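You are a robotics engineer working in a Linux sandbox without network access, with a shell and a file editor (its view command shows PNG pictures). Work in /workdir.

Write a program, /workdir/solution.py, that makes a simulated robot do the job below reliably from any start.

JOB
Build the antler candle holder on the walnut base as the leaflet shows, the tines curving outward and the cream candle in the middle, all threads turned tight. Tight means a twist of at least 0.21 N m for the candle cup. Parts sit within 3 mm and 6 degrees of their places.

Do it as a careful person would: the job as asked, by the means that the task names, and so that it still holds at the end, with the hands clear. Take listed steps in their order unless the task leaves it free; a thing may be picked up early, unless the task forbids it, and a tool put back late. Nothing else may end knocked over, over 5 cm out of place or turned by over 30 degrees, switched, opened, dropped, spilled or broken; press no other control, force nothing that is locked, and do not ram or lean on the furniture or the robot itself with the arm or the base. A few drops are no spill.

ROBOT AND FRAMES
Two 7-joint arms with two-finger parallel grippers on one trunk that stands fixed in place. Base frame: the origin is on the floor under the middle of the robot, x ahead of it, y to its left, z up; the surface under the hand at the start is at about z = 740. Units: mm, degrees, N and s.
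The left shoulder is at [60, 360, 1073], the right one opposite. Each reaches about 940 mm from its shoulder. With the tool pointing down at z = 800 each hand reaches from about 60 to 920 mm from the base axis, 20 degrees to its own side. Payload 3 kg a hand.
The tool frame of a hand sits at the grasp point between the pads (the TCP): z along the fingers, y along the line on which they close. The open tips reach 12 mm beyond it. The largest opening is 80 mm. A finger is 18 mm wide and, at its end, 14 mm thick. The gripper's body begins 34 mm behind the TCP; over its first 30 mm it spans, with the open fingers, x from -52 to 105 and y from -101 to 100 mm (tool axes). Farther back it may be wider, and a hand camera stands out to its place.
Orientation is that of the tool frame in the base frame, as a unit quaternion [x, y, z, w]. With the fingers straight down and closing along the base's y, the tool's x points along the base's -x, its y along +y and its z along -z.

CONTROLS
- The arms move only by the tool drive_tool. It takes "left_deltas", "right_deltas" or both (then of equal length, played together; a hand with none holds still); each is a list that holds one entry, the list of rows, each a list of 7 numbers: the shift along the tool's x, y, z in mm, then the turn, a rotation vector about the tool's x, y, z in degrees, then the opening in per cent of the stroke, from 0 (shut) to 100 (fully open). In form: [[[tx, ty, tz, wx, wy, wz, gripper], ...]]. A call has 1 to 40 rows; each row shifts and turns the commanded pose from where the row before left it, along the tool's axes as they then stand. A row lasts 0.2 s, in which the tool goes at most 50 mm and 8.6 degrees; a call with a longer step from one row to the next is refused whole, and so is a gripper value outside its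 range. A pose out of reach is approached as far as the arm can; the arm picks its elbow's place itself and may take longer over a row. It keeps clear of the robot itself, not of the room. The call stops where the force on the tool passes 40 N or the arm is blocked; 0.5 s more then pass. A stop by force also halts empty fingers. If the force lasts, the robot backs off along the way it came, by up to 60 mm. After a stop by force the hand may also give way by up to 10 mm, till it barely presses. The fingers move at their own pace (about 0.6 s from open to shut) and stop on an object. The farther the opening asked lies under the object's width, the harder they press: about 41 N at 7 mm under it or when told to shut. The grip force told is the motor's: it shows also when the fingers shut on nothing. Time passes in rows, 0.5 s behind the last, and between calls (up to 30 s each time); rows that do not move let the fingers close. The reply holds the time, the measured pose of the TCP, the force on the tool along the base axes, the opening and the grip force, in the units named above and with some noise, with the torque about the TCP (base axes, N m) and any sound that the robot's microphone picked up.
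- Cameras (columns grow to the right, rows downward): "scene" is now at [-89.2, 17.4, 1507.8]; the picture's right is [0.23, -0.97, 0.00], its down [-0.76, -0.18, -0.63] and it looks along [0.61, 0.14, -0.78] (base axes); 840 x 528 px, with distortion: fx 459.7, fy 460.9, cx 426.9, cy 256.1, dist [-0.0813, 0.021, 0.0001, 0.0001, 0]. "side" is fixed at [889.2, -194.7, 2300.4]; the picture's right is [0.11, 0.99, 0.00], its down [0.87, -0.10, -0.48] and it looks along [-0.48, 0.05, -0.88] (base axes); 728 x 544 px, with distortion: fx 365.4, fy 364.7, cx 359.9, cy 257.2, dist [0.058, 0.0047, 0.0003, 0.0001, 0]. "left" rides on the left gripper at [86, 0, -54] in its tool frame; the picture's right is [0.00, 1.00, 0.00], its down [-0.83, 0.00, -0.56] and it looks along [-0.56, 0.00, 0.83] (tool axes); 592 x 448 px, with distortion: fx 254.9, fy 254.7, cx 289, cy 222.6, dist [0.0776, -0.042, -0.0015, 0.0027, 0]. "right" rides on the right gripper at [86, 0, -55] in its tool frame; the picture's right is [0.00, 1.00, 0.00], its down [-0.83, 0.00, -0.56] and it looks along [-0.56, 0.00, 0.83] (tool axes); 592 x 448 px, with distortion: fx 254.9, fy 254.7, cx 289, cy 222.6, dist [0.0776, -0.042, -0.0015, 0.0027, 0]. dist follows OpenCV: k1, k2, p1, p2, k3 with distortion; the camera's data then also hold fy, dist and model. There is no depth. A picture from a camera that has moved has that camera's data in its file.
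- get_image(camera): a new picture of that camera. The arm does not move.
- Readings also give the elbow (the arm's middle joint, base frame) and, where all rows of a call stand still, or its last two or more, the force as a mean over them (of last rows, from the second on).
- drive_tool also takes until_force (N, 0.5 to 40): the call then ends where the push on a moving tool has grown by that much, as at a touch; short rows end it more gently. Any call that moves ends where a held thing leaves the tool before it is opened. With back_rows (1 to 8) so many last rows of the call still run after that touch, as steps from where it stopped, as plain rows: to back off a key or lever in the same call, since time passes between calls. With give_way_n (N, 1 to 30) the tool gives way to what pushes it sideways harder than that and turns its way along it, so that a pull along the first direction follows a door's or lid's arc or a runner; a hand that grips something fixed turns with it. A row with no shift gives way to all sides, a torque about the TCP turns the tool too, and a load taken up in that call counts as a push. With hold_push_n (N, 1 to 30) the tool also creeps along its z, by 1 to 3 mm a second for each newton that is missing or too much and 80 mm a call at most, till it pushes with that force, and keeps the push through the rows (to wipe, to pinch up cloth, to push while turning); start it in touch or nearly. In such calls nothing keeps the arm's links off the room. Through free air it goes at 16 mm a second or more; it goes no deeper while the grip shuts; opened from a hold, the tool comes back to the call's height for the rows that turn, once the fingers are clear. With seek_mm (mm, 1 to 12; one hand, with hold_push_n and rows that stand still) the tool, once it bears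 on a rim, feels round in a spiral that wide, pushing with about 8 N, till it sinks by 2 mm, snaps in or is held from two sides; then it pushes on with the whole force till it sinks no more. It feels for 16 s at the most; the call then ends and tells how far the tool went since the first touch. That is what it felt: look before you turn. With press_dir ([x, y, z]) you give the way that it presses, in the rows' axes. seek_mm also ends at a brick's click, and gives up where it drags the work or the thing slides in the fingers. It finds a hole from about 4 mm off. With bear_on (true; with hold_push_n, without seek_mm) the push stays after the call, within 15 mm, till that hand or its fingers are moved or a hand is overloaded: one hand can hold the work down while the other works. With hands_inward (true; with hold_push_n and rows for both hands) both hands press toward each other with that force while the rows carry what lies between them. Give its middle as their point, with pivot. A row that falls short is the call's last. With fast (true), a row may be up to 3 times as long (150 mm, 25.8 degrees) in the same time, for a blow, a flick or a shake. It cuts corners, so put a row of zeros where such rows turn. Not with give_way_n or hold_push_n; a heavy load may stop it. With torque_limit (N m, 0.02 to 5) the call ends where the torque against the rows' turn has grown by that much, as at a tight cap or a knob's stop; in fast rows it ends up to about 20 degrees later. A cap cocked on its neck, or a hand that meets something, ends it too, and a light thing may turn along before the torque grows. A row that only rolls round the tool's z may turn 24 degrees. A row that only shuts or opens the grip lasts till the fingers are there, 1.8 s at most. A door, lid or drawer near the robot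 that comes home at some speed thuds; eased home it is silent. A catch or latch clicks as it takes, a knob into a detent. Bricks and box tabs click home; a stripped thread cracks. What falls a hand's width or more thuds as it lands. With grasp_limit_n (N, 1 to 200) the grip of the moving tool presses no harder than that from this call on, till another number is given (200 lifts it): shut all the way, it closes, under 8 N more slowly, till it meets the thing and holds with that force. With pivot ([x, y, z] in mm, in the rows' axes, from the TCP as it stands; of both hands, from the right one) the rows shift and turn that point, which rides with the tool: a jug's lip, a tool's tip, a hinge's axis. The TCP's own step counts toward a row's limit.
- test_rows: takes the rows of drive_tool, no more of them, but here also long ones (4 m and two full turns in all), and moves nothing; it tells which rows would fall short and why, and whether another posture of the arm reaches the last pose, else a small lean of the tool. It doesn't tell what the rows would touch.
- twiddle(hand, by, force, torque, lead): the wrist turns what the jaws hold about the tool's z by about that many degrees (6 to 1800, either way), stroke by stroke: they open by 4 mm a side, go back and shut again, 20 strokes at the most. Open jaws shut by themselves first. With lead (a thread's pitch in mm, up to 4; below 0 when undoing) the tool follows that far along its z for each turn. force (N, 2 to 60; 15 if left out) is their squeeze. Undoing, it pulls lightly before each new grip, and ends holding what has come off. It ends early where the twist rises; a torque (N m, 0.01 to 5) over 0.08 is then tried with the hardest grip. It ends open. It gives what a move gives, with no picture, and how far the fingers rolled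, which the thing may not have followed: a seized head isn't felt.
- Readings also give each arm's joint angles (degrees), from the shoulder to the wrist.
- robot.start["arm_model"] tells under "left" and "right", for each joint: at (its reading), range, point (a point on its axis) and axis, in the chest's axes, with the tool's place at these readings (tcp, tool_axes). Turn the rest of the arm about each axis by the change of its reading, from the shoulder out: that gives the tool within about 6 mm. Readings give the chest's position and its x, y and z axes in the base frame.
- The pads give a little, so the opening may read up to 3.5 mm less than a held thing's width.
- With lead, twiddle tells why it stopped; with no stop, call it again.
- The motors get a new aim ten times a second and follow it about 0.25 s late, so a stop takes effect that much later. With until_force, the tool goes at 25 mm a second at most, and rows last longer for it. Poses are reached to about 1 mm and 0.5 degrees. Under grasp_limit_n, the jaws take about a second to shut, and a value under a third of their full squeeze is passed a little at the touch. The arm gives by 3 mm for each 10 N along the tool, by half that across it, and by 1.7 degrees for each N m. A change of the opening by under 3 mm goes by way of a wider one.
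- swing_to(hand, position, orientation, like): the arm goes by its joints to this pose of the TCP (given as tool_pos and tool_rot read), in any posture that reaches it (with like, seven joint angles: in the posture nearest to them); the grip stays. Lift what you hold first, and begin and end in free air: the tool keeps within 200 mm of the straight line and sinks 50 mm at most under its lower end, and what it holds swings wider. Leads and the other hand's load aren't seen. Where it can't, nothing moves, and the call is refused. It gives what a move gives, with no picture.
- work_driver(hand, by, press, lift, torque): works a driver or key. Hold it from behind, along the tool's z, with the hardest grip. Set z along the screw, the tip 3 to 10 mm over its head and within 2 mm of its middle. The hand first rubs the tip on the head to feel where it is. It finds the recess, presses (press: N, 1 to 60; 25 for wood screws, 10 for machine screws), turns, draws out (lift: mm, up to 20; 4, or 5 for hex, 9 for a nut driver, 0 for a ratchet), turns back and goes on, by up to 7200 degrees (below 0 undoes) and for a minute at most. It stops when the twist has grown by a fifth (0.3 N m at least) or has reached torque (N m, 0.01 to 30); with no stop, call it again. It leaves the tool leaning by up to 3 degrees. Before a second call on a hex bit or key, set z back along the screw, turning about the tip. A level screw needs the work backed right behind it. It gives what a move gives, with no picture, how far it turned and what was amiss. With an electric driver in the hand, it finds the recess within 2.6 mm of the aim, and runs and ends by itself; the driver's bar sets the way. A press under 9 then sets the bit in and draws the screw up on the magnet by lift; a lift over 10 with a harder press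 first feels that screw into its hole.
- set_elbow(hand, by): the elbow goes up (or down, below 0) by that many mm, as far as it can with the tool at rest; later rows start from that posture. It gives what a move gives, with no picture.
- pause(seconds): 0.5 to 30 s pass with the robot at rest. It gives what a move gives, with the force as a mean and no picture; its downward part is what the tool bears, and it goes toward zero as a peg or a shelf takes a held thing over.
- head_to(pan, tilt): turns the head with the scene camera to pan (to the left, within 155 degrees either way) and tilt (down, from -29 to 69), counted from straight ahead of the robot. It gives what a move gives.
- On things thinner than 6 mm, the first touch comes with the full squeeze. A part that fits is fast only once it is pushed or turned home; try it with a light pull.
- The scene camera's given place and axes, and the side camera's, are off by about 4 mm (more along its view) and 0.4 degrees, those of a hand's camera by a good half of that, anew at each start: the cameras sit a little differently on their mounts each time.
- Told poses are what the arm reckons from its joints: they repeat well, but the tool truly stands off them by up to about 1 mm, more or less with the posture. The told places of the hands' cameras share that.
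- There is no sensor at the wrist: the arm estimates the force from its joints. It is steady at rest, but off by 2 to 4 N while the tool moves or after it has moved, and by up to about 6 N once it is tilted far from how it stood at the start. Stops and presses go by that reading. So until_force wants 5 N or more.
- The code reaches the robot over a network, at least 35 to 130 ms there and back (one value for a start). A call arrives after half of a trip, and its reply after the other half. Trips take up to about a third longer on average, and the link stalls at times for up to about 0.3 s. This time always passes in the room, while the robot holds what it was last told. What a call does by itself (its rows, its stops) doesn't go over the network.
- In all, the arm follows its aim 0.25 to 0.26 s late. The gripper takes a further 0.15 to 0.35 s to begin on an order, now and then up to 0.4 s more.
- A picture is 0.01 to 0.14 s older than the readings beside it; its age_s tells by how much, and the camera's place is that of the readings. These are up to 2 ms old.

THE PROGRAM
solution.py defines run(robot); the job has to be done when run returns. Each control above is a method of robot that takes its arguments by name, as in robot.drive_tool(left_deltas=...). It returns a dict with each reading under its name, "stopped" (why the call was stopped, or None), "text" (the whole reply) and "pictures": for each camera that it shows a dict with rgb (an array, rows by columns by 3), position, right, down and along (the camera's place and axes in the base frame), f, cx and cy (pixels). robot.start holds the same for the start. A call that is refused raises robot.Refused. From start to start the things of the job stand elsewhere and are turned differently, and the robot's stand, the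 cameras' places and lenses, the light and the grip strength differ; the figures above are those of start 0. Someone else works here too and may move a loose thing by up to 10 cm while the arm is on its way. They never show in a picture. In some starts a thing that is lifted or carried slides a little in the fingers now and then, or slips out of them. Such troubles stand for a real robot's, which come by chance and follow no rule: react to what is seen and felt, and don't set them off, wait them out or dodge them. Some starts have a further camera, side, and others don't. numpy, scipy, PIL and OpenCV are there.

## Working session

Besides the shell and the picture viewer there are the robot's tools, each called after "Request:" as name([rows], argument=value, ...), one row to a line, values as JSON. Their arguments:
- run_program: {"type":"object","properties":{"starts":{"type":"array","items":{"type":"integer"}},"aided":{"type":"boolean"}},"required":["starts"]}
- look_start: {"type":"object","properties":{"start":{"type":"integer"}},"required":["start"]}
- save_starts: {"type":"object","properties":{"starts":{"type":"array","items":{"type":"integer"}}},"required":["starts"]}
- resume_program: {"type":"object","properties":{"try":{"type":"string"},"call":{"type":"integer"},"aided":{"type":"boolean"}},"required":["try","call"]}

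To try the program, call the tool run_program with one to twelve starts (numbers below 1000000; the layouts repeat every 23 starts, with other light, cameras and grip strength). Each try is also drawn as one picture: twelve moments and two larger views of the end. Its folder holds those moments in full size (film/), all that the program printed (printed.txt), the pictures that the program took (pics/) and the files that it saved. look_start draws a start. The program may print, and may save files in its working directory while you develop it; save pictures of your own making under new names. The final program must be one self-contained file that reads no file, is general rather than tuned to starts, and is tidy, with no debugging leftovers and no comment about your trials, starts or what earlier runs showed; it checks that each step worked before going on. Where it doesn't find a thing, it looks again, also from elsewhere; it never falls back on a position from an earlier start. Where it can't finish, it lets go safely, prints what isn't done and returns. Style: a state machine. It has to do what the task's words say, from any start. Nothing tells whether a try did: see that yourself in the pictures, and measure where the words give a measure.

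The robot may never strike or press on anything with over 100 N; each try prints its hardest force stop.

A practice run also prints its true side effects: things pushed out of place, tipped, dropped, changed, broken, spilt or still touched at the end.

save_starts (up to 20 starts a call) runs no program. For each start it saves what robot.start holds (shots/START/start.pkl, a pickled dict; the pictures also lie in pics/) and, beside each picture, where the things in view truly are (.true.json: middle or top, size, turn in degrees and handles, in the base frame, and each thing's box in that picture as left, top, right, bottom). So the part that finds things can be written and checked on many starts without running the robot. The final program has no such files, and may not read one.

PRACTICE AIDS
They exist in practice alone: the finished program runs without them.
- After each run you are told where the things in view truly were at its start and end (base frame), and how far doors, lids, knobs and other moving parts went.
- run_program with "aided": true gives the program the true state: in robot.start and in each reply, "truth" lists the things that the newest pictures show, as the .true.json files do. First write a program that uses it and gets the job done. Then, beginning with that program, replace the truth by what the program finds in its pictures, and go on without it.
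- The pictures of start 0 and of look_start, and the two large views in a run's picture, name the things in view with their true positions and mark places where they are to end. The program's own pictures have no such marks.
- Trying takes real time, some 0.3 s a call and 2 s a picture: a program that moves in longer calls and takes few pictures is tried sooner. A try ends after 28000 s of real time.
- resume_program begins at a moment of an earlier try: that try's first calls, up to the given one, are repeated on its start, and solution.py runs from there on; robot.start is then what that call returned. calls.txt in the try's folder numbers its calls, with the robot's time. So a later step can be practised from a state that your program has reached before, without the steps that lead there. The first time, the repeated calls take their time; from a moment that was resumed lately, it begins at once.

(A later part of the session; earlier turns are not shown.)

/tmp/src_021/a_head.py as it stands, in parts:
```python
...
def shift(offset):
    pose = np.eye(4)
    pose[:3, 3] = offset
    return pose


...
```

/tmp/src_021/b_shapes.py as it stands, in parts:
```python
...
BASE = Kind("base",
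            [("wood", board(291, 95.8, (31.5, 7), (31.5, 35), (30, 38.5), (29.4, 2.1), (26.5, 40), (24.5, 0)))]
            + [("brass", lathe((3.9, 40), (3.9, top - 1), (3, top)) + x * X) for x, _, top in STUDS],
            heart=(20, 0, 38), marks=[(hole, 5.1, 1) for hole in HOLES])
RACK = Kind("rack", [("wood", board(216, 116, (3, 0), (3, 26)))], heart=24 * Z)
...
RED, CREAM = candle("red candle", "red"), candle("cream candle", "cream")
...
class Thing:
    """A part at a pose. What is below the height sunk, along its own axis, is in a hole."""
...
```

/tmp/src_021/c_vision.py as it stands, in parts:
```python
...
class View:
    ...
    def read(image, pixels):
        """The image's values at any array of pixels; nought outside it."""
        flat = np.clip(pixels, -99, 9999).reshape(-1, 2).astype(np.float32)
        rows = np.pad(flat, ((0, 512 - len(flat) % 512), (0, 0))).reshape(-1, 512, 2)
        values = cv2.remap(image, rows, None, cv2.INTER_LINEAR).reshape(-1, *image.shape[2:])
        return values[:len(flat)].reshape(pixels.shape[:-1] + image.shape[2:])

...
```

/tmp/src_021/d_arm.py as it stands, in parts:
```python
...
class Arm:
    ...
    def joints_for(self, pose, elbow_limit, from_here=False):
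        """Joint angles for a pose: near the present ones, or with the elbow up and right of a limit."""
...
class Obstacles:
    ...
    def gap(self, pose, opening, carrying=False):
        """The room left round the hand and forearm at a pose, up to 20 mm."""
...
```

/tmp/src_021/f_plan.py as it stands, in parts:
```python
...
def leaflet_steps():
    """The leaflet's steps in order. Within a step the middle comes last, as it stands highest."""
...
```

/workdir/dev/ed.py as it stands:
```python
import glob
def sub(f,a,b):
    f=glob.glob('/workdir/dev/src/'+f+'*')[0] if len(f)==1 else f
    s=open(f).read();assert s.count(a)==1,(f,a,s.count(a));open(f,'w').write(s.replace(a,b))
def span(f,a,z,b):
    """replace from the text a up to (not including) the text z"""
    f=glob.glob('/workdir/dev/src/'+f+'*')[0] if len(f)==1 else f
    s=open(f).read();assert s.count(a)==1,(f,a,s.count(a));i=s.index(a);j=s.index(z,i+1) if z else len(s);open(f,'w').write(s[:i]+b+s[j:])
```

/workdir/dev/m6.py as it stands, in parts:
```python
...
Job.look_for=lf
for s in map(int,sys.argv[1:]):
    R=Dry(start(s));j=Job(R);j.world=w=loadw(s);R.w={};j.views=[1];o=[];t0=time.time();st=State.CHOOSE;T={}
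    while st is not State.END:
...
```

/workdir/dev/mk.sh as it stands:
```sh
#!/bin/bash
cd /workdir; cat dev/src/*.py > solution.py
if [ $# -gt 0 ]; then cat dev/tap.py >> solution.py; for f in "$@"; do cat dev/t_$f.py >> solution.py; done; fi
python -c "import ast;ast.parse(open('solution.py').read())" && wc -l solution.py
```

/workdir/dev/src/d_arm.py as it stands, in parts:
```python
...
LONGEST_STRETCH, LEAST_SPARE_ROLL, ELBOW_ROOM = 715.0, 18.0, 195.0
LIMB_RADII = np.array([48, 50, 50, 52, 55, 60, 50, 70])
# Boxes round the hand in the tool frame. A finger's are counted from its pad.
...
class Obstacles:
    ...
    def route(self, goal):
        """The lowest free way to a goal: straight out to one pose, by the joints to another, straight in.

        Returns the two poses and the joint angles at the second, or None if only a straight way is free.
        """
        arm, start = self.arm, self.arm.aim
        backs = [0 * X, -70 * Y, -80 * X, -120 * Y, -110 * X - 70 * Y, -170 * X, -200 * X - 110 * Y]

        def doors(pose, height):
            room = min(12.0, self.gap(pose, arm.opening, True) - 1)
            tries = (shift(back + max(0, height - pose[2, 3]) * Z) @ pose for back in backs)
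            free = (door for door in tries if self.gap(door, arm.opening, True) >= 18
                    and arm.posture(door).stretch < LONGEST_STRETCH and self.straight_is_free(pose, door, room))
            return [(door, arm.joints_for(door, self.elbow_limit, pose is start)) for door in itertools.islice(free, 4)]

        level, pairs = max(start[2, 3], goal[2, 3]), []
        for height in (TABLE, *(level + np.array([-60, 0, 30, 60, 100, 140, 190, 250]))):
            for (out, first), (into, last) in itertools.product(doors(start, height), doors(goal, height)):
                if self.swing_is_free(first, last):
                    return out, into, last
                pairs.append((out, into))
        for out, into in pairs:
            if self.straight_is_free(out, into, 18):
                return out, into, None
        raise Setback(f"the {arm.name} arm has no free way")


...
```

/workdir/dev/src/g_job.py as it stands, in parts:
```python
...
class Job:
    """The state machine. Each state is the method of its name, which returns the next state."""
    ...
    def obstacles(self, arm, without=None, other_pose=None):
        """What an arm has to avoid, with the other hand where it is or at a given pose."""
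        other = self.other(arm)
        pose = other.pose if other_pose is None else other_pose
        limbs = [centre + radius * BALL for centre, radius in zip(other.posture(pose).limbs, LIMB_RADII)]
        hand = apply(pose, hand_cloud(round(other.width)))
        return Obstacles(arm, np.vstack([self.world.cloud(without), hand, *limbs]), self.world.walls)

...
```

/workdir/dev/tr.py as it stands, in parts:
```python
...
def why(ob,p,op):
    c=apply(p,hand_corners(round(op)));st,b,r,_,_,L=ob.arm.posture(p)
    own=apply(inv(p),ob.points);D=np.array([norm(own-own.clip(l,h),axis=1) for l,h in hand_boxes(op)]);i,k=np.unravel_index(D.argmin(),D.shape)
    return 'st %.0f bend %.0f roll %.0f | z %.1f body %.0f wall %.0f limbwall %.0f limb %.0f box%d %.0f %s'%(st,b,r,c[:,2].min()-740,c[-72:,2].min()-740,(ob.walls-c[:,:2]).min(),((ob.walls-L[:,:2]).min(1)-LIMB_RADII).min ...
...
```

```bash
cd /workdir; cat > dev/q11.py <<'E'
import sys;sys.argv=['x','0']
src=open('/workdir/dev/m6.py').read().replace("R.w={};j.views","j.seats=j.seats[14:16];w.standing=[t for t in w.standing if t.kind in(BASE,RACK,RED,CREAM)];w.built=[Thing(x.kind,x.pose) for x in leaflet_steps()[:14]];R.w={};j.views").replace("for s in map","_tv=Job.travel\ndef tv(s,a,g,o=None): s.goal=g;return _tv(s,a,g,o)\nJob.travel=tv\nfor s in map")
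exec(src)
from tr import why
a=j.left;ob=j.obstacles(a)
for p in(a.aim,j.goal):
    print(p[:3].round(2).tolist(),a.joints_for(p,ob.elbow_limit,p is a.aim))
    for b in(0*X,-80*X,60*Z,60*Z-80*X,140*Z-170*X): print('  ',b,'%.0f'%ob.gap(shift(b)@p,a.opening,True),why(ob,shift(b)@p,0))
E
python dev/q11.py
```

```text
0 ey 389 sim 38 cpu 4 {} red:l42 FAIL SET_DOWN red candle the left arm has no free way
[[-0.53, 0.71, 0.47, 917.15], [0.53, 0.71, -0.47, 387.98], [-0.67, 0.0, -0.74, 853.43]] [ -3.84  66.68  -3.61  53.37  54.13  43.4  -84.93]
   [0. 0. 0.] 6 st 696 bend 41 roll 73 | z 84.0 body 84 wall 8 limbwall 6 limb 124 box3 39 [916. 329. 852.]
   [-80.  -0.  -0.] 6 st 620 bend 32 roll 83 | z 84.0 body 84 wall 8 limbwall 6 limb 147 box3 55 [871. 329. 831.]
   [ 0.  0. 60.] 6 st 691 bend 43 roll 71 | z 144.0 body 144 wall 8 limbwall 6 limb 144 box3 39 [920. 329. 913.]
   [-80.   0.  60.] 6 st 615 bend 35 roll 80 | z 144.0 body 144 wall 8 limbwall 6 limb 197 box0 78 [901. 329. 881.]
   [-170.    0.  140.] 6 st 530 bend 35 roll 82 | z 224.0 body 224 wall 8 limbwall 6 limb 268 box10 175 [600. 373. 821.]
[[0.37, 0.87, -0.33, 420.0], [0.64, -0.5, -0.58, 20.0], [-0.67, 0.0, -0.74, 850.0]] [  29.8    17.52    3.82  134.62   64.     46.59 -140.09]
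   [0. 0. 0.] 20 st 413 bend 46 roll 127 | z 80.6 body 81 wall 367 limbwall 299 limb 110 box13 38 [567.  68. 854.]
   [-80.  -0.  -0.] 20 st 346 bend 40 roll 125 | z 80.6 body 81 wall 367 limbwall 299 limb 166 box13 103 [565.  67. 852.]
   [ 0.  0. 60.] 20 st 408 bend 50 roll 122 | z 140.6 body 141 wall 367 limbwall 280 limb 159 box8 82 [615.  19. 901.]
   [-80.   0.  60.] 20 st 340 bend 44 roll 119 | z 140.6 body 141 wall 367 limbwall 274 limb 205 box13 131 [565.  67. 852.]
   [-170.    0.  140.] 20 st 273 bend 45 roll 102 | z 220.6 body 221 wall 367 limbwall 215 limb 323 box13 251 [565.  67. 852.]
```

```bash
cd /workdir; python - <<'E'
import sys;sys.path.insert(0,'dev')
from ed import *
sub('d',"        backs = [0 * X, -70 * Y, -80 * X, -120 * Y, -110 * X - 70 * Y, -170 * X, -200 * X - 110 * Y]\n","")
sub('d',"@ pose for back in backs)","@ pose for back in SIDESTEPS)")
sub('d',"LIMB_RADII = ","SIDESTEPS = -np.array([(0, 0, 0), (0, 70, 0), (80, 0, 0), (0, 120, 0), (110, 70, 0), (100, 25, 0),\n                       (170, 0, 0), (200, 110, 0)])\nLIMB_RADII = ")
E
python dev/q11.py | head -1; dev/mk.sh full; rm -rf /tmp/src_021; cp -r dev/src /tmp/src_021
```

```text
All done.
2216 solution.py
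Exception ignored on flushing sys.stdout:
BrokenPipeError: [Errno 32] Broken pipe
```

Request:
run_program(starts=[47,50,52,54,55,57,58,60,61,64,65,66], aided=true)

```text
start 47: the program ran to its end; ended at 1273 s after 726 calls; force stops 0; side effects: none; picture: runs/021_start47/film.png
truly, at the start (base frame, mm): walnut base middle [611.0, 105.0, 797.0], turned -90.0 degrees; knobbly antler crown middle [664.0, -183.0, 753.0], turned -119.0 degrees; antler sleeve middle [701.0, -32.0, 757.0], turned 78.0 degrees; drip pan middle [474.0, 181.0, 745.0], turned 73.0 degrees; candle middle [679.0, 383.0, 783.0], turned 85.0 degrees; antler sleeve middle [755.0, -4.0, 757.0], turned 69.0 degrees; drip pan middle [450.0, -149.0, 745.0], turned 24.0 degrees; candle middle [609.0, 389.0, 783.0], turned 85.0 degrees; antler sleeve middle [716.0, 58.0, 757.0], turned 129.0 degrees; drip pan middle [906.0, -179.0, 745.0], turned 23.0 degrees; candle middle [748.0, 377.0, 783.0], turned 85.0 degrees; antler tine middle [607.0, 319.0, 746.0], turned 66.0 degrees; antler tine middle [389.0, 232.0, 746.0], turned 175.0 degrees; antler tine middle [712.0, 465.0, 793.0], turned -180.0 degrees; antler tine middle [811.0, 490.0, 746.0], turned 35.0 degrees; candle cup middle [391.0, 319.0, 756.0], turned -137.0 degrees
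truly, at the end (base frame, mm): walnut base middle [612.0, 105.0, 797.0], turned -93.0 degrees; knobbly antler crown middle [613.0, 105.0, 793.0], turned -71.0 degrees; antler sleeve middle [617.0, 205.0, 797.0], turned 91.0 degrees; drip pan middle [607.0, 5.0, 819.0], turned -113.0 degrees; candle middle [617.0, 205.0, 870.0], turned -103.0 degrees; antler sleeve middle [612.0, 106.0, 823.0], turned 72.0 degrees; drip pan middle [618.0, 205.0, 819.0], turned 50.0 degrees; candle middle [612.0, 105.0, 896.0], turned 87.0 degrees; antler sleeve middle [607.0, 6.0, 797.0], turned -27.0 degrees; drip pan middle [612.0, 106.0, 845.0], turned -17.0 degrees; candle middle [607.0, 6.0, 870.0], turned 79.0 degrees; antler tine middle [576.0, 157.0, 809.0], turned 88.0 degrees; antler tine middle [571.0, 57.0, 809.0], turned 87.0 degrees; antler tine middle [648.0, 53.0, 809.0], turned -93.0 degrees; antler tine middle [654.0, 153.0, 809.0], turned -91.0 degrees; candle cup middle [612.0, 105.0, 859.0], turned -100.0 degrees
call 19 PICK: the crown is not where it was
call 565 MOUNT: the tine does not find its seat
All done.
real 2524

start 50: the program ran to its end; ended at 1370 s after 766 calls; force stops 0; side effects: none; picture: runs/021_start50/film.png
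truly, at the start (base frame, mm): walnut base middle [678.0, 142.0, 797.0], turned -90.0 degrees; knobbly antler crown middle [802.0, 0.0, 753.0], turned -63.0 degrees; antler sleeve middle [509.0, -89.0, 757.0], turned -175.0 degrees; drip pan middle [520.0, 81.0, 745.0], turned 141.0 degrees; candle middle [704.0, 344.0, 783.0], turned 93.0 degrees; antler sleeve middle [853.0, -231.0, 757.0], turned -75.0 degrees; drip pan middle [452.0, -241.0, 745.0], turned -113.0 degrees; candle middle [634.0, 339.0, 783.0], turned 93.0 degrees; antler sleeve middle [716.0, -57.0, 757.0], turned -137.0 degrees; drip pan middle [621.0, -170.0, 745.0], turned -20.0 degrees; candle middle [745.0, 488.0, 778.0], turned 45.0 degrees; antler tine middle [498.0, 197.0, 746.0], turned -73.0 degrees; antler tine middle [531.0, 167.0, 746.0], turned 90.0 degrees; antler tine middle [830.0, 327.0, 755.0], turned 133.0 degrees; antler tine middle [902.0, 417.0, 746.0], turned -7.0 degrees; candle cup middle [529.0, 275.0, 756.0], turned 80.0 degrees
truly, at the end (base frame, mm): walnut base middle [679.0, 143.0, 797.0], turned -93.0 degrees; knobbly antler crown middle [679.0, 144.0, 793.0], turned 52.0 degrees; antler sleeve middle [675.0, 44.0, 797.0], turned 147.0 degrees; drip pan middle [684.0, 243.0, 819.0], turned -58.0 degrees; candle middle [675.0, 43.0, 870.0], turned 72.0 degrees; antler sleeve middle [679.0, 143.0, 823.0], turned -155.0 degrees; drip pan middle [675.0, 44.0, 819.0], turned -118.0 degrees; candle middle [680.0, 143.0, 896.0], turned -151.0 degrees; antler sleeve middle [684.0, 243.0, 797.0], turned -90.0 degrees; drip pan middle [679.0, 144.0, 845.0], turned -64.0 degrees; candle middle [684.0, 244.0, 870.0], turned -37.0 degrees; antler tine middle [639.0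, 95.0, 809.0], turned 88.0 degrees; antler tine middle [716.0, 92.0, 809.0], turned -91.0 degrees; antler tine middle [643.0, 195.0, 809.0], turned 86.0 degrees; antler tine middle [721.0, 192.0, 809.0], turned -92.0 degrees; candle cup middle [684.0, 243.0, 833.0], turned -169.0 degrees
call 23 PICK: the crown slipped out of the fingers
call 461 MOUNT: the tine does not go home
call 639 PICK: the fingers met something on the way to the tine
All done.
real 2712

start 52: the program ran to its end; ended at 1468 s after 804 calls; force stops 0; side effects: none; picture: runs/021_start52/film.png
truly, at the start (base frame, mm): walnut base middle [646.0, 130.0, 797.0], turned -97.0 degrees; knobbly antler crown middle [726.0, -145.0, 753.0], turned 122.0 degrees; antler sleeve middle [750.0, 102.0, 757.0], turned -8.0 degrees; drip pan middle [486.0, 65.0, 745.0], turned 85.0 degrees; candle middle [565.0, 445.0, 783.0], turned 77.0 degrees; antler sleeve middle [745.0, -75.0, 757.0], turned -178.0 degrees; drip pan middle [374.0, -115.0, 745.0], turned -38.0 degrees; candle middle [497.0, 460.0, 783.0], turned 77.0 degrees; antler sleeve middle [493.0, -104.0, 757.0], turned 5.0 degrees; drip pan middle [826.0, -161.0, 745.0], turned 134.0 degrees; candle middle [634.0, 430.0, 783.0], turned 77.0 degrees; antler tine middle [477.0, 269.0, 746.0], turned -108.0 degrees; antler tine middle [564.0, 133.0, 746.0], turned -171.0 degrees; antler tine middle [865.0, 390.0, 746.0], turned -42.0 degrees; antler tine middle [788.0, 482.0, 746.0], turned 21.0 degrees; candle cup middle [743.0, 323.0, 756.0], turned -132.0 degrees
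truly, at the end (base frame, mm): walnut base middle [645.0, 129.0, 797.0], turned -100.0 degrees; knobbly antler crown middle [645.0, 130.0, 793.0], turned 123.0 degrees; antler sleeve middle [661.0, 228.0, 797.0], turned -62.0 degrees; drip pan middle [628.0, 31.0, 819.0], turned 75.0 degrees; candle middle [662.0, 228.0, 870.0], turned -138.0 degrees; antler sleeve middle [644.0, 130.0, 823.0], turned -11.0 degrees; drip pan middle [662.0, 227.0, 819.0], turned -24.0 degrees; candle middle [645.0, 130.0, 896.0], turned -148.0 degrees; antler sleeve middle [628.0, 31.0, 797.0], turned -31.0 degrees; drip pan middle [644.0, 130.0, 845.0], turned -65.0 degrees; candle middle [628.0, 31.0, 870.0], turned -127.0 degrees; antler tine middle [674.0, 74.0, 809.0], turned -98.0 degrees; antler tine middle [615.0, 185.0, 809.0], turned 81.0 degrees; antler tine middle [691.0, 173.0, 809.0], turned -99.0 degrees; antler tine middle [598.0, 87.0, 809.0], turned 81.0 degrees; candle cup middle [628.0, 31.0, 833.0], turned 21.0 degrees
call 190 PICK: the pan slipped out of the fingers
call 498 MOUNT: the tine does not find its seat
All done.
real 2804

start 54: the program ran to its end; ended at 1132 s after 625 calls; force stops 0; side effects: none; picture: runs/021_start54/film.png
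truly, at the start (base frame, mm): walnut base middle [581.0, 246.0, 797.0], turned 174.0 degrees; knobbly antler crown middle [684.0, -25.0, 753.0], turned -58.0 degrees; antler sleeve middle [557.0, -170.0, 757.0], turned -69.0 degrees; drip pan middle [651.0, -164.0, 745.0], turned 44.0 degrees; candle middle [700.0, 364.0, 783.0], turned 87.0 degrees; antler sleeve middle [853.0, -180.0, 757.0], turned -107.0 degrees; drip pan middle [578.0, -259.0, 745.0], turned -109.0 degrees; candle middle [630.0, 368.0, 783.0], turned 87.0 degrees; antler sleeve middle [814.0, 144.0, 757.0], turned -68.0 degrees; drip pan middle [821.0, -18.0, 745.0], turned 128.0 degrees; candle middle [770.0, 361.0, 783.0], turned 87.0 degrees; antler tine middle [610.0, 526.0, 746.0], turned -113.0 degrees; antler tine middle [631.0, 104.0, 746.0], turned 70.0 degrees; antler tine middle [876.0, 451.0, 746.0], turned 12.0 degrees; antler tine middle [798.0, 270.0, 746.0], turned 86.0 degrees; candle cup middle [596.0, 15.0, 756.0], turned -81.0 degrees
truly, at the end (base frame, mm): walnut base middle [580.0, 244.0, 797.0], turned 169.0 degrees; knobbly antler crown middle [579.0, 245.0, 793.0], turned -165.0 degrees; antler sleeve middle [677.0, 226.0, 797.0], turned 164.0 degrees; drip pan middle [677.0, 226.0, 819.0], turned 152.0 degrees; candle middle [481.0, 263.0, 870.0], turned -13.0 degrees; antler sleeve middle [579.0, 245.0, 823.0], turned -110.0 degrees; drip pan middle [482.0, 263.0, 819.0], turned 149.0 degrees; candle middle [580.0, 245.0, 896.0], turned -62.0 degrees; antler sleeve middle [482.0, 262.0, 797.0], turned -135.0 degrees; drip pan middle [579.0, 245.0, 845.0], turned -49.0 degrees; candle middle [678.0, 226.0, 870.0], turned -2.0 degrees; antler tine middle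 [523.0, 215.0, 809.0], turned 169.0 degrees; antler tine middle [635.0, 274.0, 809.0], turned -8.0 degrees; antler tine middle [537.0, 292.0, 809.0], turned -11.0 degrees; antler tine middle [622.0, 197.0, 809.0], turned 169.0 degrees; candle cup middle [678.0, 226.0, 833.0], turned 161.0 degrees
All done.
real 2317

start 55: the program ran to its end; ended at 1204 s after 687 calls; force stops 1, the hardest at 40 N; side effects: none; picture: runs/021_start55/film.png
truly, at the start (base frame, mm): walnut base middle [646.0, 104.0, 797.0], turned -89.0 degrees; knobbly antler crown middle [688.0, -108.0, 753.0], turned -13.0 degrees; antler sleeve middle [514.0, -206.0, 757.0], turned -115.0 degrees; drip pan middle [434.0, 107.0, 745.0], turned 145.0 degrees; candle middle [669.0, 370.0, 783.0], turned 90.0 degrees; antler sleeve middle [378.0, 28.0, 757.0], turned -110.0 degrees; drip pan middle [613.0, -89.0, 745.0], turned 84.0 degrees; candle middle [599.0, 370.0, 783.0], turned 90.0 degrees; antler sleeve middle [769.0, 142.0, 757.0], turned 121.0 degrees; drip pan middle [464.0, 0.0, 745.0], turned -131.0 degrees; candle middle [840.0, 495.0, 778.0], turned 30.0 degrees; antler tine middle [513.0, 411.0, 746.0], turned -155.0 degrees; antler tine middle [761.0, 225.0, 746.0], turned -61.0 degrees; antler tine middle [698.0, 439.0, 793.0], turned 0.0 degrees; antler tine middle [723.0, 499.0, 746.0], turned 17.0 degrees; candle cup middle [479.0, 288.0, 756.0], turned 29.0 degrees
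truly, at the end (base frame, mm): walnut base middle [648.0, 101.0, 797.0], turned -93.0 degrees; knobbly antler crown middle [649.0, 101.0, 793.0], turned -147.0 degrees; antler sleeve middle [653.0, 200.0, 797.0], turned -63.0 degrees; drip pan middle [649.0, 101.0, 845.0], turned 128.0 degrees; candle middle [643.0, 1.0, 870.0], turned -95.0 degrees; antler sleeve middle [649.0, 101.0, 823.0], turned -126.0 degrees; drip pan middle [643.0, 1.0, 819.0], turned -131.0 degrees; candle middle [649.0, 101.0, 896.0], turned 83.0 degrees; antler sleeve middle [643.0, 1.0, 797.0], turned -33.0 degrees; drip pan middle [654.0, 200.0, 819.0], turned -149.0 degrees; candle middle [654.0, 201.0, 870.0], turned -60.0 degrees; antler tine middle [607.0, 52.0, 809.0], turned 90.0 degrees; antler tine middle [684.0, 48.0, 809.0], turned -94.0 degrees; antler tine middle [690.0, 149.0, 809.0], turned -92.0 degrees; antler tine middle [612.0, 153.0, 809.0], turned 86.0 degrees; candle cup middle [654.0, 201.0, 833.0], turned 86.0 degrees
call 56 PICK: the sleeve slipped out of the fingers
call 397 MOUNT: the tine does not find its seat
All done.
real 2417

start 57: the program ran to its end; ended at 1237 s after 688 calls; force stops 0; side effects: none; picture: runs/021_start57/film.png
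truly, at the start (base frame, mm): walnut base middle [624.0, 217.0, 797.0], turned -90.0 degrees; knobbly antler crown middle [382.0, 50.0, 753.0], turned -160.0 degrees; antler sleeve middle [547.0, -106.0, 757.0], turned 18.0 degrees; drip pan middle [472.0, -15.0, 745.0], turned -15.0 degrees; candle middle [775.0, 376.0, 778.0], turned 19.0 degrees; antler sleeve middle [757.0, 63.0, 757.0], turned 73.0 degrees; drip pan middle [497.0, 223.0, 745.0], turned 141.0 degrees; candle middle [421.0, 431.0, 778.0], turned 9.0 degrees; antler sleeve middle [735.0, 9.0, 757.0], turned -80.0 degrees; drip pan middle [669.0, -40.0, 745.0], turned -8.0 degrees; candle middle [904.0, 528.0, 778.0], turned -152.0 degrees; antler tine middle [458.0, 544.0, 746.0], turned 86.0 degrees; antler tine middle [427.0, 337.0, 746.0], turned -9.0 degrees; antler tine middle [677.0, 619.0, 746.0], turned 73.0 degrees; antler tine middle [814.0, 602.0, 746.0], turned 32.0 degrees; candle cup middle [788.0, 320.0, 756.0], turned -32.0 degrees
truly, at the end (base frame, mm): walnut base middle [624.0, 216.0, 797.0], turned -94.0 degrees; knobbly antler crown middle [624.0, 216.0, 793.0], turned -171.0 degrees; antler sleeve middle [617.0, 117.0, 797.0], turned -136.0 degrees; drip pan middle [631.0, 316.0, 819.0], turned -166.0 degrees; candle middle [617.0, 117.0, 870.0], turned 12.0 degrees; antler sleeve middle [630.0, 316.0, 797.0], turned 27.0 degrees; drip pan middle [624.0, 217.0, 845.0], turned 140.0 degrees; candle middle [624.0, 216.0, 896.0], turned 0.0 degrees; antler sleeve middle [624.0, 217.0, 823.0], turned 97.0 degrees; drip pan middle [617.0, 117.0, 819.0], turned 166.0 degrees; candle middle [631.0, 316.0, 870.0], turned -103.0 degrees; antler tine middle [581.0, 169.0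, 809.0], turned 87.0 degrees; antler tine middle [659.0, 163.0, 809.0], turned -94.0 degrees; antler tine middle [588.0, 269.0, 809.0], turned 86.0 degrees; antler tine middle [666.0, 264.0, 809.0], turned -93.0 degrees; candle cup middle [624.0, 216.0, 859.0], turned 153.0 degrees
call 614 PICK: the red candle is not where it was
All done.
real 2540

start 58: the program ran to its end; ended at 537 s after 304 calls; force stops 0; side effects: candle cup is still touched; picture: runs/021_start58/film.png
truly, at the start (base frame, mm): walnut base middle [596.0, 84.0, 797.0], turned -85.0 degrees; knobbly antler crown middle [748.0, -157.0, 753.0], turned -143.0 degrees; antler sleeve middle [401.0, 28.0, 757.0], turned 37.0 degrees; drip pan middle [456.0, 132.0, 745.0], turned 179.0 degrees; candle middle [669.0, 370.0, 783.0], turned 90.0 degrees; antler sleeve middle [692.0, 78.0, 757.0], turned 94.0 degrees; drip pan middle [752.0, -44.0, 745.0], turned -85.0 degrees; candle middle [599.0, 370.0, 783.0], turned 90.0 degrees; antler sleeve middle [494.0, 17.0, 757.0], turned 64.0 degrees; drip pan middle [615.0, -183.0, 745.0], turned -111.0 degrees; candle middle [739.0, 370.0, 783.0], turned 90.0 degrees; antler tine middle [616.0, 282.0, 746.0], turned -85.0 degrees; antler tine middle [520.0, 406.0, 746.0], turned -74.0 degrees; antler tine middle [727.0, 525.0, 746.0], turned 59.0 degrees; antler tine middle [755.0, 319.0, 746.0], turned -107.0 degrees; candle cup middle [913.0, 364.0, 756.0], turned -95.0 degrees
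truly, at the end (base frame, mm): walnut base middle [594.0, 81.0, 797.0], turned -87.0 degrees; knobbly antler crown middle [594.0, 82.0, 793.0], turned 50.0 degrees; antler sleeve middle [594.0, 81.0, 823.0], turned -157.0 degrees; drip pan middle [589.0, 181.0, 819.0], turned -10.0 degrees; candle middle [669.0, 370.0, 783.0], turned 90.0 degrees; antler sleeve middle [599.0, -18.0, 797.0], turned 98.0 degrees; drip pan middle [594.0, 81.0, 845.0], turned -126.0 degrees; candle middle [599.0, 370.0, 783.0], turned 90.0 degrees; antler sleeve middle [589.0, 181.0, 797.0], turned 80.0 degrees; drip pan middle [599.0, -19.0, 819.0], turned 14.0 degrees; candle middle [739.0, 370.0, 783.0], turned 90.0 degrees; antler tine middle [616.0, 282.0, 746.0], turned -85.0 degrees; antler tine middle [520.0, 406.0, 746.0], turned -74.0 degrees; antler tine middle [727.0, 525.0, 746.0], turned 59.0 degrees; antler tine middle [755.0, 319.0, 746.0], turned -107.0 degrees; candle cup middle [903.0, 372.0, 810.0], turned -99.0 degrees
call 304 SET_DOWN: the left arm has no free way
call 304 SET_DOWN: the left arm has no free way
call 304 SET_DOWN: the left arm has no free way
call 304 SET_DOWN: the left arm has no free way
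call 304 SET_DOWN: the left arm has no free way
call 304 SET_DOWN: the left arm has no free way
call 304 SET_DOWN: the left arm has no free way
call 304 SET_DOWN: the left arm has no free way
call 304 SET_DOWN: the left arm has no free way
call 304 SET_DOWN: the left arm has no free way
quit, left 8
real 1249

start 60: the program ran to its end; ended at 1546 s after 826 calls; force stops 2, the hardest at 48 N; side effects: candle is still touched; picture: runs/021_start60/film.png
truly, at the start (base frame, mm): walnut base middle [648.0, 106.0, 797.0], turned -89.0 degrees; knobbly antler crown middle [803.0, -203.0, 753.0], turned -106.0 degrees; antler sleeve middle [520.0, -212.0, 757.0], turned 114.0 degrees; drip pan middle [695.0, -94.0, 745.0], turned -35.0 degrees; candle middle [669.0, 370.0, 783.0], turned 90.0 degrees; antler sleeve middle [468.0, 49.0, 757.0], turned 123.0 degrees; drip pan middle [597.0, -139.0, 745.0], turned 21.0 degrees; candle middle [541.0, 247.0, 778.0], turned 125.0 degrees; antler sleeve middle [546.0, 39.0, 757.0], turned -30.0 degrees; drip pan middle [505.0, -146.0, 745.0], turned -88.0 degrees; candle middle [788.0, 506.0, 778.0], turned -84.0 degrees; antler tine middle [479.0, 454.0, 746.0], turned 74.0 degrees; antler tine middle [474.0, 118.0, 746.0], turned -102.0 degrees; antler tine middle [703.0, 529.0, 746.0], turned -90.0 degrees; antler tine middle [815.0, 422.0, 746.0], turned 174.0 degrees; candle cup middle [740.0, 294.0, 756.0], turned -160.0 degrees
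truly, at the end (base frame, mm): walnut base middle [607.0, 47.0, 797.0], turned -73.0 degrees; knobbly antler crown middle [607.0, 48.0, 793.0], turned 90.0 degrees; antler sleeve middle [578.0, 142.0, 797.0], turned -111.0 degrees; drip pan middle [607.0, 48.0, 845.0], turned 92.0 degrees; candle middle [530.0, -57.0, 751.0], turned 102.0 degrees; antler sleeve middle [607.0, 48.0, 823.0], turned 126.0 degrees; drip pan middle [578.0, 143.0, 819.0], turned 42.0 degrees; candle middle [541.0, 247.0, 778.0], turned 125.0 degrees; antler sleeve middle [636.0, -48.0, 797.0], turned -165.0 degrees; drip pan middle [636.0, -48.0, 819.0], turned 108.0 degrees; candle middle [398.0, -80.0, 834.0], turned -15.0 degrees; antler tine middle [585.0, -14.0, 809.0], turned 118.0 degrees; antler tine middle [659.0, 9.0, 809.0], turned -82.0 degrees; antler tine middle [556.0, 81.0, 809.0], turned 118.0 degrees; antler tine middle [630.0, 103.0, 809.0], turned -87.0 degrees; candle cup middle [578.0, 143.0, 833.0], turned 22.0 degrees
call 362 MOUNT: the tine does not go home
call 365 SET_DOWN: the tine slipped out of the fingers
call 523 MOUNT: the tine does not go home
call 636 HAND_OVER: the tine slipped out of the fingers
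call 715 MOUNT: an arm fell short of its goal
call 716 SET_DOWN: an arm fell short of its goal
call 717 SET_DOWN: the red candle slipped out of the fingers
call 760 MOUNT: the base is not to be seen
call 794 MOUNT: the base is not to be seen
call 826 MOUNT: the base is not to be seen
quit, left 3
real 2851

start 61: the program ran to its end; ended at 1225 s after 682 calls; force stops 0; side effects: none; picture: runs/021_start61/film.png
truly, at the start (base frame, mm): walnut base middle [499.0, 158.0, 797.0], turned 2.0 degrees; knobbly antler crown middle [708.0, 3.0, 753.0], turned 59.0 degrees; antler sleeve middle [498.0, 35.0, 757.0], turned -112.0 degrees; drip pan middle [471.0, -180.0, 745.0], turned 90.0 degrees; candle middle [669.0, 370.0, 783.0], turned 90.0 degrees; antler sleeve middle [711.0, -163.0, 757.0], turned 62.0 degrees; drip pan middle [616.0, -29.0, 745.0], turned 113.0 degrees; candle middle [599.0, 370.0, 783.0], turned 90.0 degrees; antler sleeve middle [488.0, -35.0, 757.0], turned -9.0 degrees; drip pan middle [901.0, -147.0, 745.0], turned 72.0 degrees; candle middle [874.0, 408.0, 778.0], turned -146.0 degrees; antler tine middle [441.0, 283.0, 746.0], turned -136.0 degrees; antler tine middle [579.0, 494.0, 746.0], turned 74.0 degrees; antler tine middle [752.0, 255.0, 746.0], turned 158.0 degrees; antler tine middle [777.0, 471.0, 746.0], turned 62.0 degrees; candle cup middle [697.0, 160.0, 756.0], turned 27.0 degrees
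truly, at the end (base frame, mm): walnut base middle [499.0, 156.0, 797.0], turned -2.0 degrees; knobbly antler crown middle [499.0, 156.0, 793.0], turned -52.0 degrees; antler sleeve middle [598.0, 153.0, 797.0], turned 36.0 degrees; drip pan middle [598.0, 152.0, 819.0], turned -3.0 degrees; candle middle [399.0, 160.0, 870.0], turned 0.0 degrees; antler sleeve middle [498.0, 156.0, 823.0], turned -16.0 degrees; drip pan middle [399.0, 161.0, 819.0], turned 18.0 degrees; candle middle [499.0, 156.0, 896.0], turned -1.0 degrees; antler sleeve middle [399.0, 160.0, 797.0], turned -86.0 degrees; drip pan middle [499.0, 156.0, 845.0], turned -25.0 degrees; candle middle [598.0, 152.0, 870.0], turned 34.0 degrees; antler tine middle [450.0, 197.0, 809.0], turned -1.0 degrees; antler tine middle [550.0, 193.0, 809.0], turned -4.0 degrees; antler tine middle [447.0, 120.0, 809.0], turned 178.0 degrees; antler tine middle [547.0, 116.0, 809.0], turned 178.0 degrees; candle cup middle [399.0, 161.0, 833.0], turned -130.0 degrees
All done.
real 2406

start 64: the program ran to its end; ended at 1473 s after 820 calls; force stops 0; side effects: none; picture: runs/021_start64/film.png
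truly, at the start (base frame, mm): walnut base middle [507.0, 102.0, 797.0], turned -177.0 degrees; knobbly antler crown middle [530.0, -210.0, 753.0], turned -159.0 degrees; antler sleeve middle [525.0, 4.0, 757.0], turned -83.0 degrees; drip pan middle [621.0, -163.0, 745.0], turned -117.0 degrees; candle middle [669.0, 370.0, 783.0], turned 90.0 degrees; antler sleeve middle [697.0, 19.0, 757.0], turned 12.0 degrees; drip pan middle [802.0, -208.0, 745.0], turned 178.0 degrees; candle middle [448.0, 372.0, 778.0], turned -171.0 degrees; antler sleeve middle [879.0, -152.0, 757.0], turned -146.0 degrees; drip pan middle [740.0, -107.0, 745.0], turned 69.0 degrees; candle middle [821.0, 369.0, 778.0], turned -26.0 degrees; antler tine middle [594.0, 518.0, 746.0], turned -74.0 degrees; antler tine middle [488.0, 248.0, 746.0], turned -5.0 degrees; antler tine middle [743.0, 482.0, 746.0], turned 63.0 degrees; antler tine middle [920.0, 450.0, 746.0], turned -160.0 degrees; candle cup middle [731.0, 224.0, 756.0], turned -131.0 degrees
truly, at the end (base frame, mm): walnut base middle [509.0, 104.0, 797.0], turned 177.0 degrees; knobbly antler crown middle [508.0, 104.0, 793.0], turned -164.0 degrees; antler sleeve middle [409.0, 109.0, 797.0], turned -27.0 degrees; drip pan middle [409.0, 109.0, 819.0], turned -64.0 degrees; candle middle [409.0, 110.0, 870.0], turned -4.0 degrees; antler sleeve middle [608.0, 100.0, 797.0], turned -51.0 degrees; drip pan middle [508.0, 104.0, 845.0], turned -169.0 degrees; candle middle [509.0, 104.0, 896.0], turned -92.0 degrees; antler sleeve middle [509.0, 104.0, 823.0], turned 11.0 degrees; drip pan middle [608.0, 100.0, 819.0], turned -22.0 degrees; candle middle [608.0, 100.0, 870.0], turned -127.0 degrees; antler tine middle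 [557.0, 63.0, 809.0], turned 178.0 degrees; antler tine middle [457.0, 68.0, 809.0], turned 177.0 degrees; antler tine middle [460.0, 146.0, 809.0], turned -2.0 degrees; antler tine middle [560.0, 141.0, 809.0], turned -3.0 degrees; candle cup middle [608.0, 100.0, 833.0], turned 114.0 degrees
call 23 PICK: the crown slipped out of the fingers
call 575 SET_DOWN: the tine slipped out of the fingers
All done.
real 2777

start 65: the program ran to its end; ended at 1503 s after 784 calls; force stops 0; side effects: none; picture: runs/021_start65/film.png
truly, at the start (base frame, mm): walnut base middle [592.0, 357.0, 797.0], turned -91.0 degrees; knobbly antler crown middle [761.0, 23.0, 753.0], turned -42.0 degrees; antler sleeve middle [379.0, 78.0, 757.0], turned -80.0 degrees; drip pan middle [559.0, 1.0, 745.0], turned 171.0 degrees; candle middle [681.0, 556.0, 783.0], turned 91.0 degrees; antler sleeve middle [511.0, 132.0, 757.0], turned 163.0 degrees; drip pan middle [618.0, 141.0, 745.0], turned 27.0 degrees; candle middle [611.0, 554.0, 783.0], turned 91.0 degrees; antler sleeve middle [844.0, 59.0, 757.0], turned -147.0 degrees; drip pan middle [756.0, 267.0, 745.0], turned -32.0 degrees; candle middle [751.0, 557.0, 783.0], turned 91.0 degrees; antler tine middle [467.0, 464.0, 746.0], turned 126.0 degrees; antler tine middle [371.0, 617.0, 746.0], turned 74.0 degrees; antler tine middle [803.0, 616.0, 746.0], turned -15.0 degrees; antler tine middle [774.0, 718.0, 746.0], turned -142.0 degrees; candle cup middle [767.0, 445.0, 756.0], turned -70.0 degrees
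truly, at the end (base frame, mm): walnut base middle [592.0, 357.0, 797.0], turned -94.0 degrees; knobbly antler crown middle [592.0, 357.0, 793.0], turned 102.0 degrees; antler sleeve middle [599.0, 456.0, 797.0], turned -77.0 degrees; drip pan middle [585.0, 257.0, 819.0], turned 20.0 degrees; candle middle [599.0, 457.0, 870.0], turned 85.0 degrees; antler sleeve middle [585.0, 257.0, 797.0], turned 160.0 degrees; drip pan middle [591.0, 357.0, 845.0], turned 146.0 degrees; candle middle [591.0, 357.0, 896.0], turned 24.0 degrees; antler sleeve middle [591.0, 357.0, 823.0], turned 96.0 degrees; drip pan middle [600.0, 456.0, 819.0], turned -41.0 degrees; candle middle [584.0, 257.0, 870.0], turned 83.0 degrees; antler tine middle [549.0, 310.0, 809.0], turned 85.0 degrees; antler tine middle [627.0, 304.0, 809.0], turned -95.0 degrees; antler tine middle [557.0, 410.0, 809.0], turned 86.0 degrees; antler tine middle [635.0, 404.0, 809.0], turned -95.0 degrees; candle cup middle [599.0, 456.0, 833.0], turned -122.0 degrees
call 542 NUDGE: the tine is not where it was
call 641 PICK: the red candle is not where it was
call 671 SEEK: no red candle is to be had
call 703 SEEK: no red candle is to be had
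All done.
real 2811

start 66: the program ran to its end; ended at 1465 s after 783 calls; force stops 0; side effects: none; picture: runs/021_start66/film.png
truly, at the start (base frame, mm): walnut base middle [631.0, 164.0, 797.0], turned -4.0 degrees; knobbly antler crown middle [633.0, -142.0, 753.0], turned -164.0 degrees; antler sleeve middle [705.0, -94.0, 757.0], turned 48.0 degrees; drip pan middle [489.0, -11.0, 745.0], turned 22.0 degrees; candle middle [608.0, 400.0, 783.0], turned 106.0 degrees; antler sleeve middle [774.0, -73.0, 757.0], turned -170.0 degrees; drip pan middle [625.0, -28.0, 745.0], turned 152.0 degrees; candle middle [691.0, 267.0, 778.0], turned 124.0 degrees; antler sleeve middle [764.0, -146.0, 757.0], turned -26.0 degrees; drip pan middle [421.0, -116.0, 745.0], turned -139.0 degrees; candle middle [676.0, 419.0, 783.0], turned 106.0 degrees; antler tine middle [467.0, 322.0, 750.0], turned -92.0 degrees; antler tine middle [512.0, 281.0, 746.0], turned 72.0 degrees; antler tine middle [712.0, 518.0, 754.0], turned -94.0 degrees; antler tine middle [828.0, 464.0, 746.0], turned 140.0 degrees; candle cup middle [704.0, -21.0, 756.0], turned 169.0 degrees
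truly, at the end (base frame, mm): walnut base middle [631.0, 161.0, 797.0], turned -7.0 degrees; knobbly antler crown middle [631.0, 161.0, 793.0], turned -135.0 degrees; antler sleeve middle [730.0, 148.0, 797.0], turned 75.0 degrees; drip pan middle [533.0, 173.0, 819.0], turned 90.0 degrees; candle middle [731.0, 149.0, 870.0], turned 13.0 degrees; antler sleeve middle [631.0, 161.0, 823.0], turned 110.0 degrees; drip pan middle [730.0, 148.0, 819.0], turned 66.0 degrees; candle middle [631.0, 161.0, 896.0], turned 160.0 degrees; antler sleeve middle [533.0, 173.0, 797.0], turned -90.0 degrees; drip pan middle [631.0, 161.0, 845.0], turned -70.0 degrees; candle middle [533.0, 173.0, 870.0], turned 171.0 degrees; antler tine middle [676.0, 116.0, 809.0], turned 174.0 degrees; antler tine middle [586.0, 206.0, 809.0], turned -6.0 degrees; antler tine middle [577.0, 129.0, 809.0], turned 173.0 degrees; antler tine middle [686.0, 193.0, 809.0], turned -6.0 degrees; candle cup middle [731.0, 149.0, 833.0], turned 55.0 degrees
call 425 MOUNT: the tine does not go home
call 607 NUDGE: the tine is not where it was pushed
call 646 NUDGE: the tine is not where it was
All done.
real 2823
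```

```bash
cd /workdir; wc -l dev/src/*; cat /tmp/m6.txt | tail -40; cat dev/lg.sh; cat dev/mk.sh
```

```text
   118 dev/src/a_head.py
   121 dev/src/b_shapes.py
   304 dev/src/c_vision.py
   453 dev/src/d_arm.py
   235 dev/src/e_world.py
   331 dev/src/f_plan.py
   569 dev/src/g_job.py
  2131 total
All done.
2 ey 454 sim 656 cpu 26 {} pan:r cup:r tin:l tin:l15 tin:l15 tin:l5o39
All done.
3 ey 383 sim 691 cpu 35 {'CHOO': 9} sle:r15 pan:r15 tin:l tin:l15 tin:l32o19 tin:l3o15
All done.
5 ey 405 sim 681 cpu 221 {'CHOO': 188, 'SET_': 9} sle:r cup:r15 tin:l25o23 tin:l7o19 NUDGEtin:l22g6 NUDGEtin:l27 tin:l24o25 tin:l15o21
All done.
7 ey 406 sim 623 cpu 56 {'CHOO': 29, 'PICK': 8} tin:rg4 tin:l8o10 tin:l8o10 NUDGEtin:l14g4 tin:l5o10g5
All done.
10 ey 412 sim 631 cpu 33 {} cup:r tin:l15 tin:l15 tin:lo36 tin:l14o7g5
All done.
13 ey 401 sim 721 cpu 46 {'CHOO': 16, 'PICK': 10} cro:l15 sle:r NUDGEpan:r26 pan:r tin:l15 tin:l30 tin:l4o10g4 tin:lo45
All done.
16 ey 373 sim 725 cpu 57 {'CHOO': 21, 'PICK': 10, 'SET_': 12} cro:r15 sle:r pan:r15 cup:r tin:r45 tin:l9o12 NUDGEtin:l18g3 tin:lg6
All done.
17 ey 400 sim 695 cpu 65 {'CHOO': 25, 'PICK': 11, 'SET_': 14, 'MOUN': 8} cro:r15 sle:r30 sle:r36o10 tin:l15 tin:l tin:l45 NUDGEtin:l34g4 NUDGEtin:l29 tin:l24o10
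All done.
21 ey 371 sim 517 cpu 54 {'CHOO': 19, 'PICK': 9, 'SET_': 17} cro:r46o8 sle:l15 cup:r tin:l28 tin:l30 NO tine [[905.0, 562.0]] NO tine [[905.0, 562.0]]
#!/bin/bash
# lg.sh folder [from] [to] : short log, without plain moves
f=$(ls -d /workdir/runs/$1* | tail -1); awk -v a=${2:-0} -v b=${3:-99999} '{if($1+0>0)n=$1+0; if(n>=a&&n<=b)print}' $f/log.txt | sed -E "s/ hand=.* t ([0-9.]+) p / t \1 p /" | sed 's/ q .* ey [0-9-]*//; s/stopped in row/STOP/; s/the force on the tool/force/; s/; the commanded.*//; s/ dri / /; s/ Tz [-0-9.]*//; s/  */ /g; s/\[ /[/g' | cut -c1-150 | if [ -z "$4" ]; then grep -E '^(==|!!| )|=|STOP|reach|sound' | grep -v '== choose\|== pick\|== check\|grasp_lim=8\|seconds='; else cat; fi
#!/bin/bash
cd /workdir; cat dev/src/*.py > solution.py
if [ $# -gt 0 ]; then cat dev/tap.py >> solution.py; for f in "$@"; do cat dev/t_$f.py >> solution.py; done; fi
python -c "import ast;ast.parse(open('solution.py').read())" && wc -l solution.py
```

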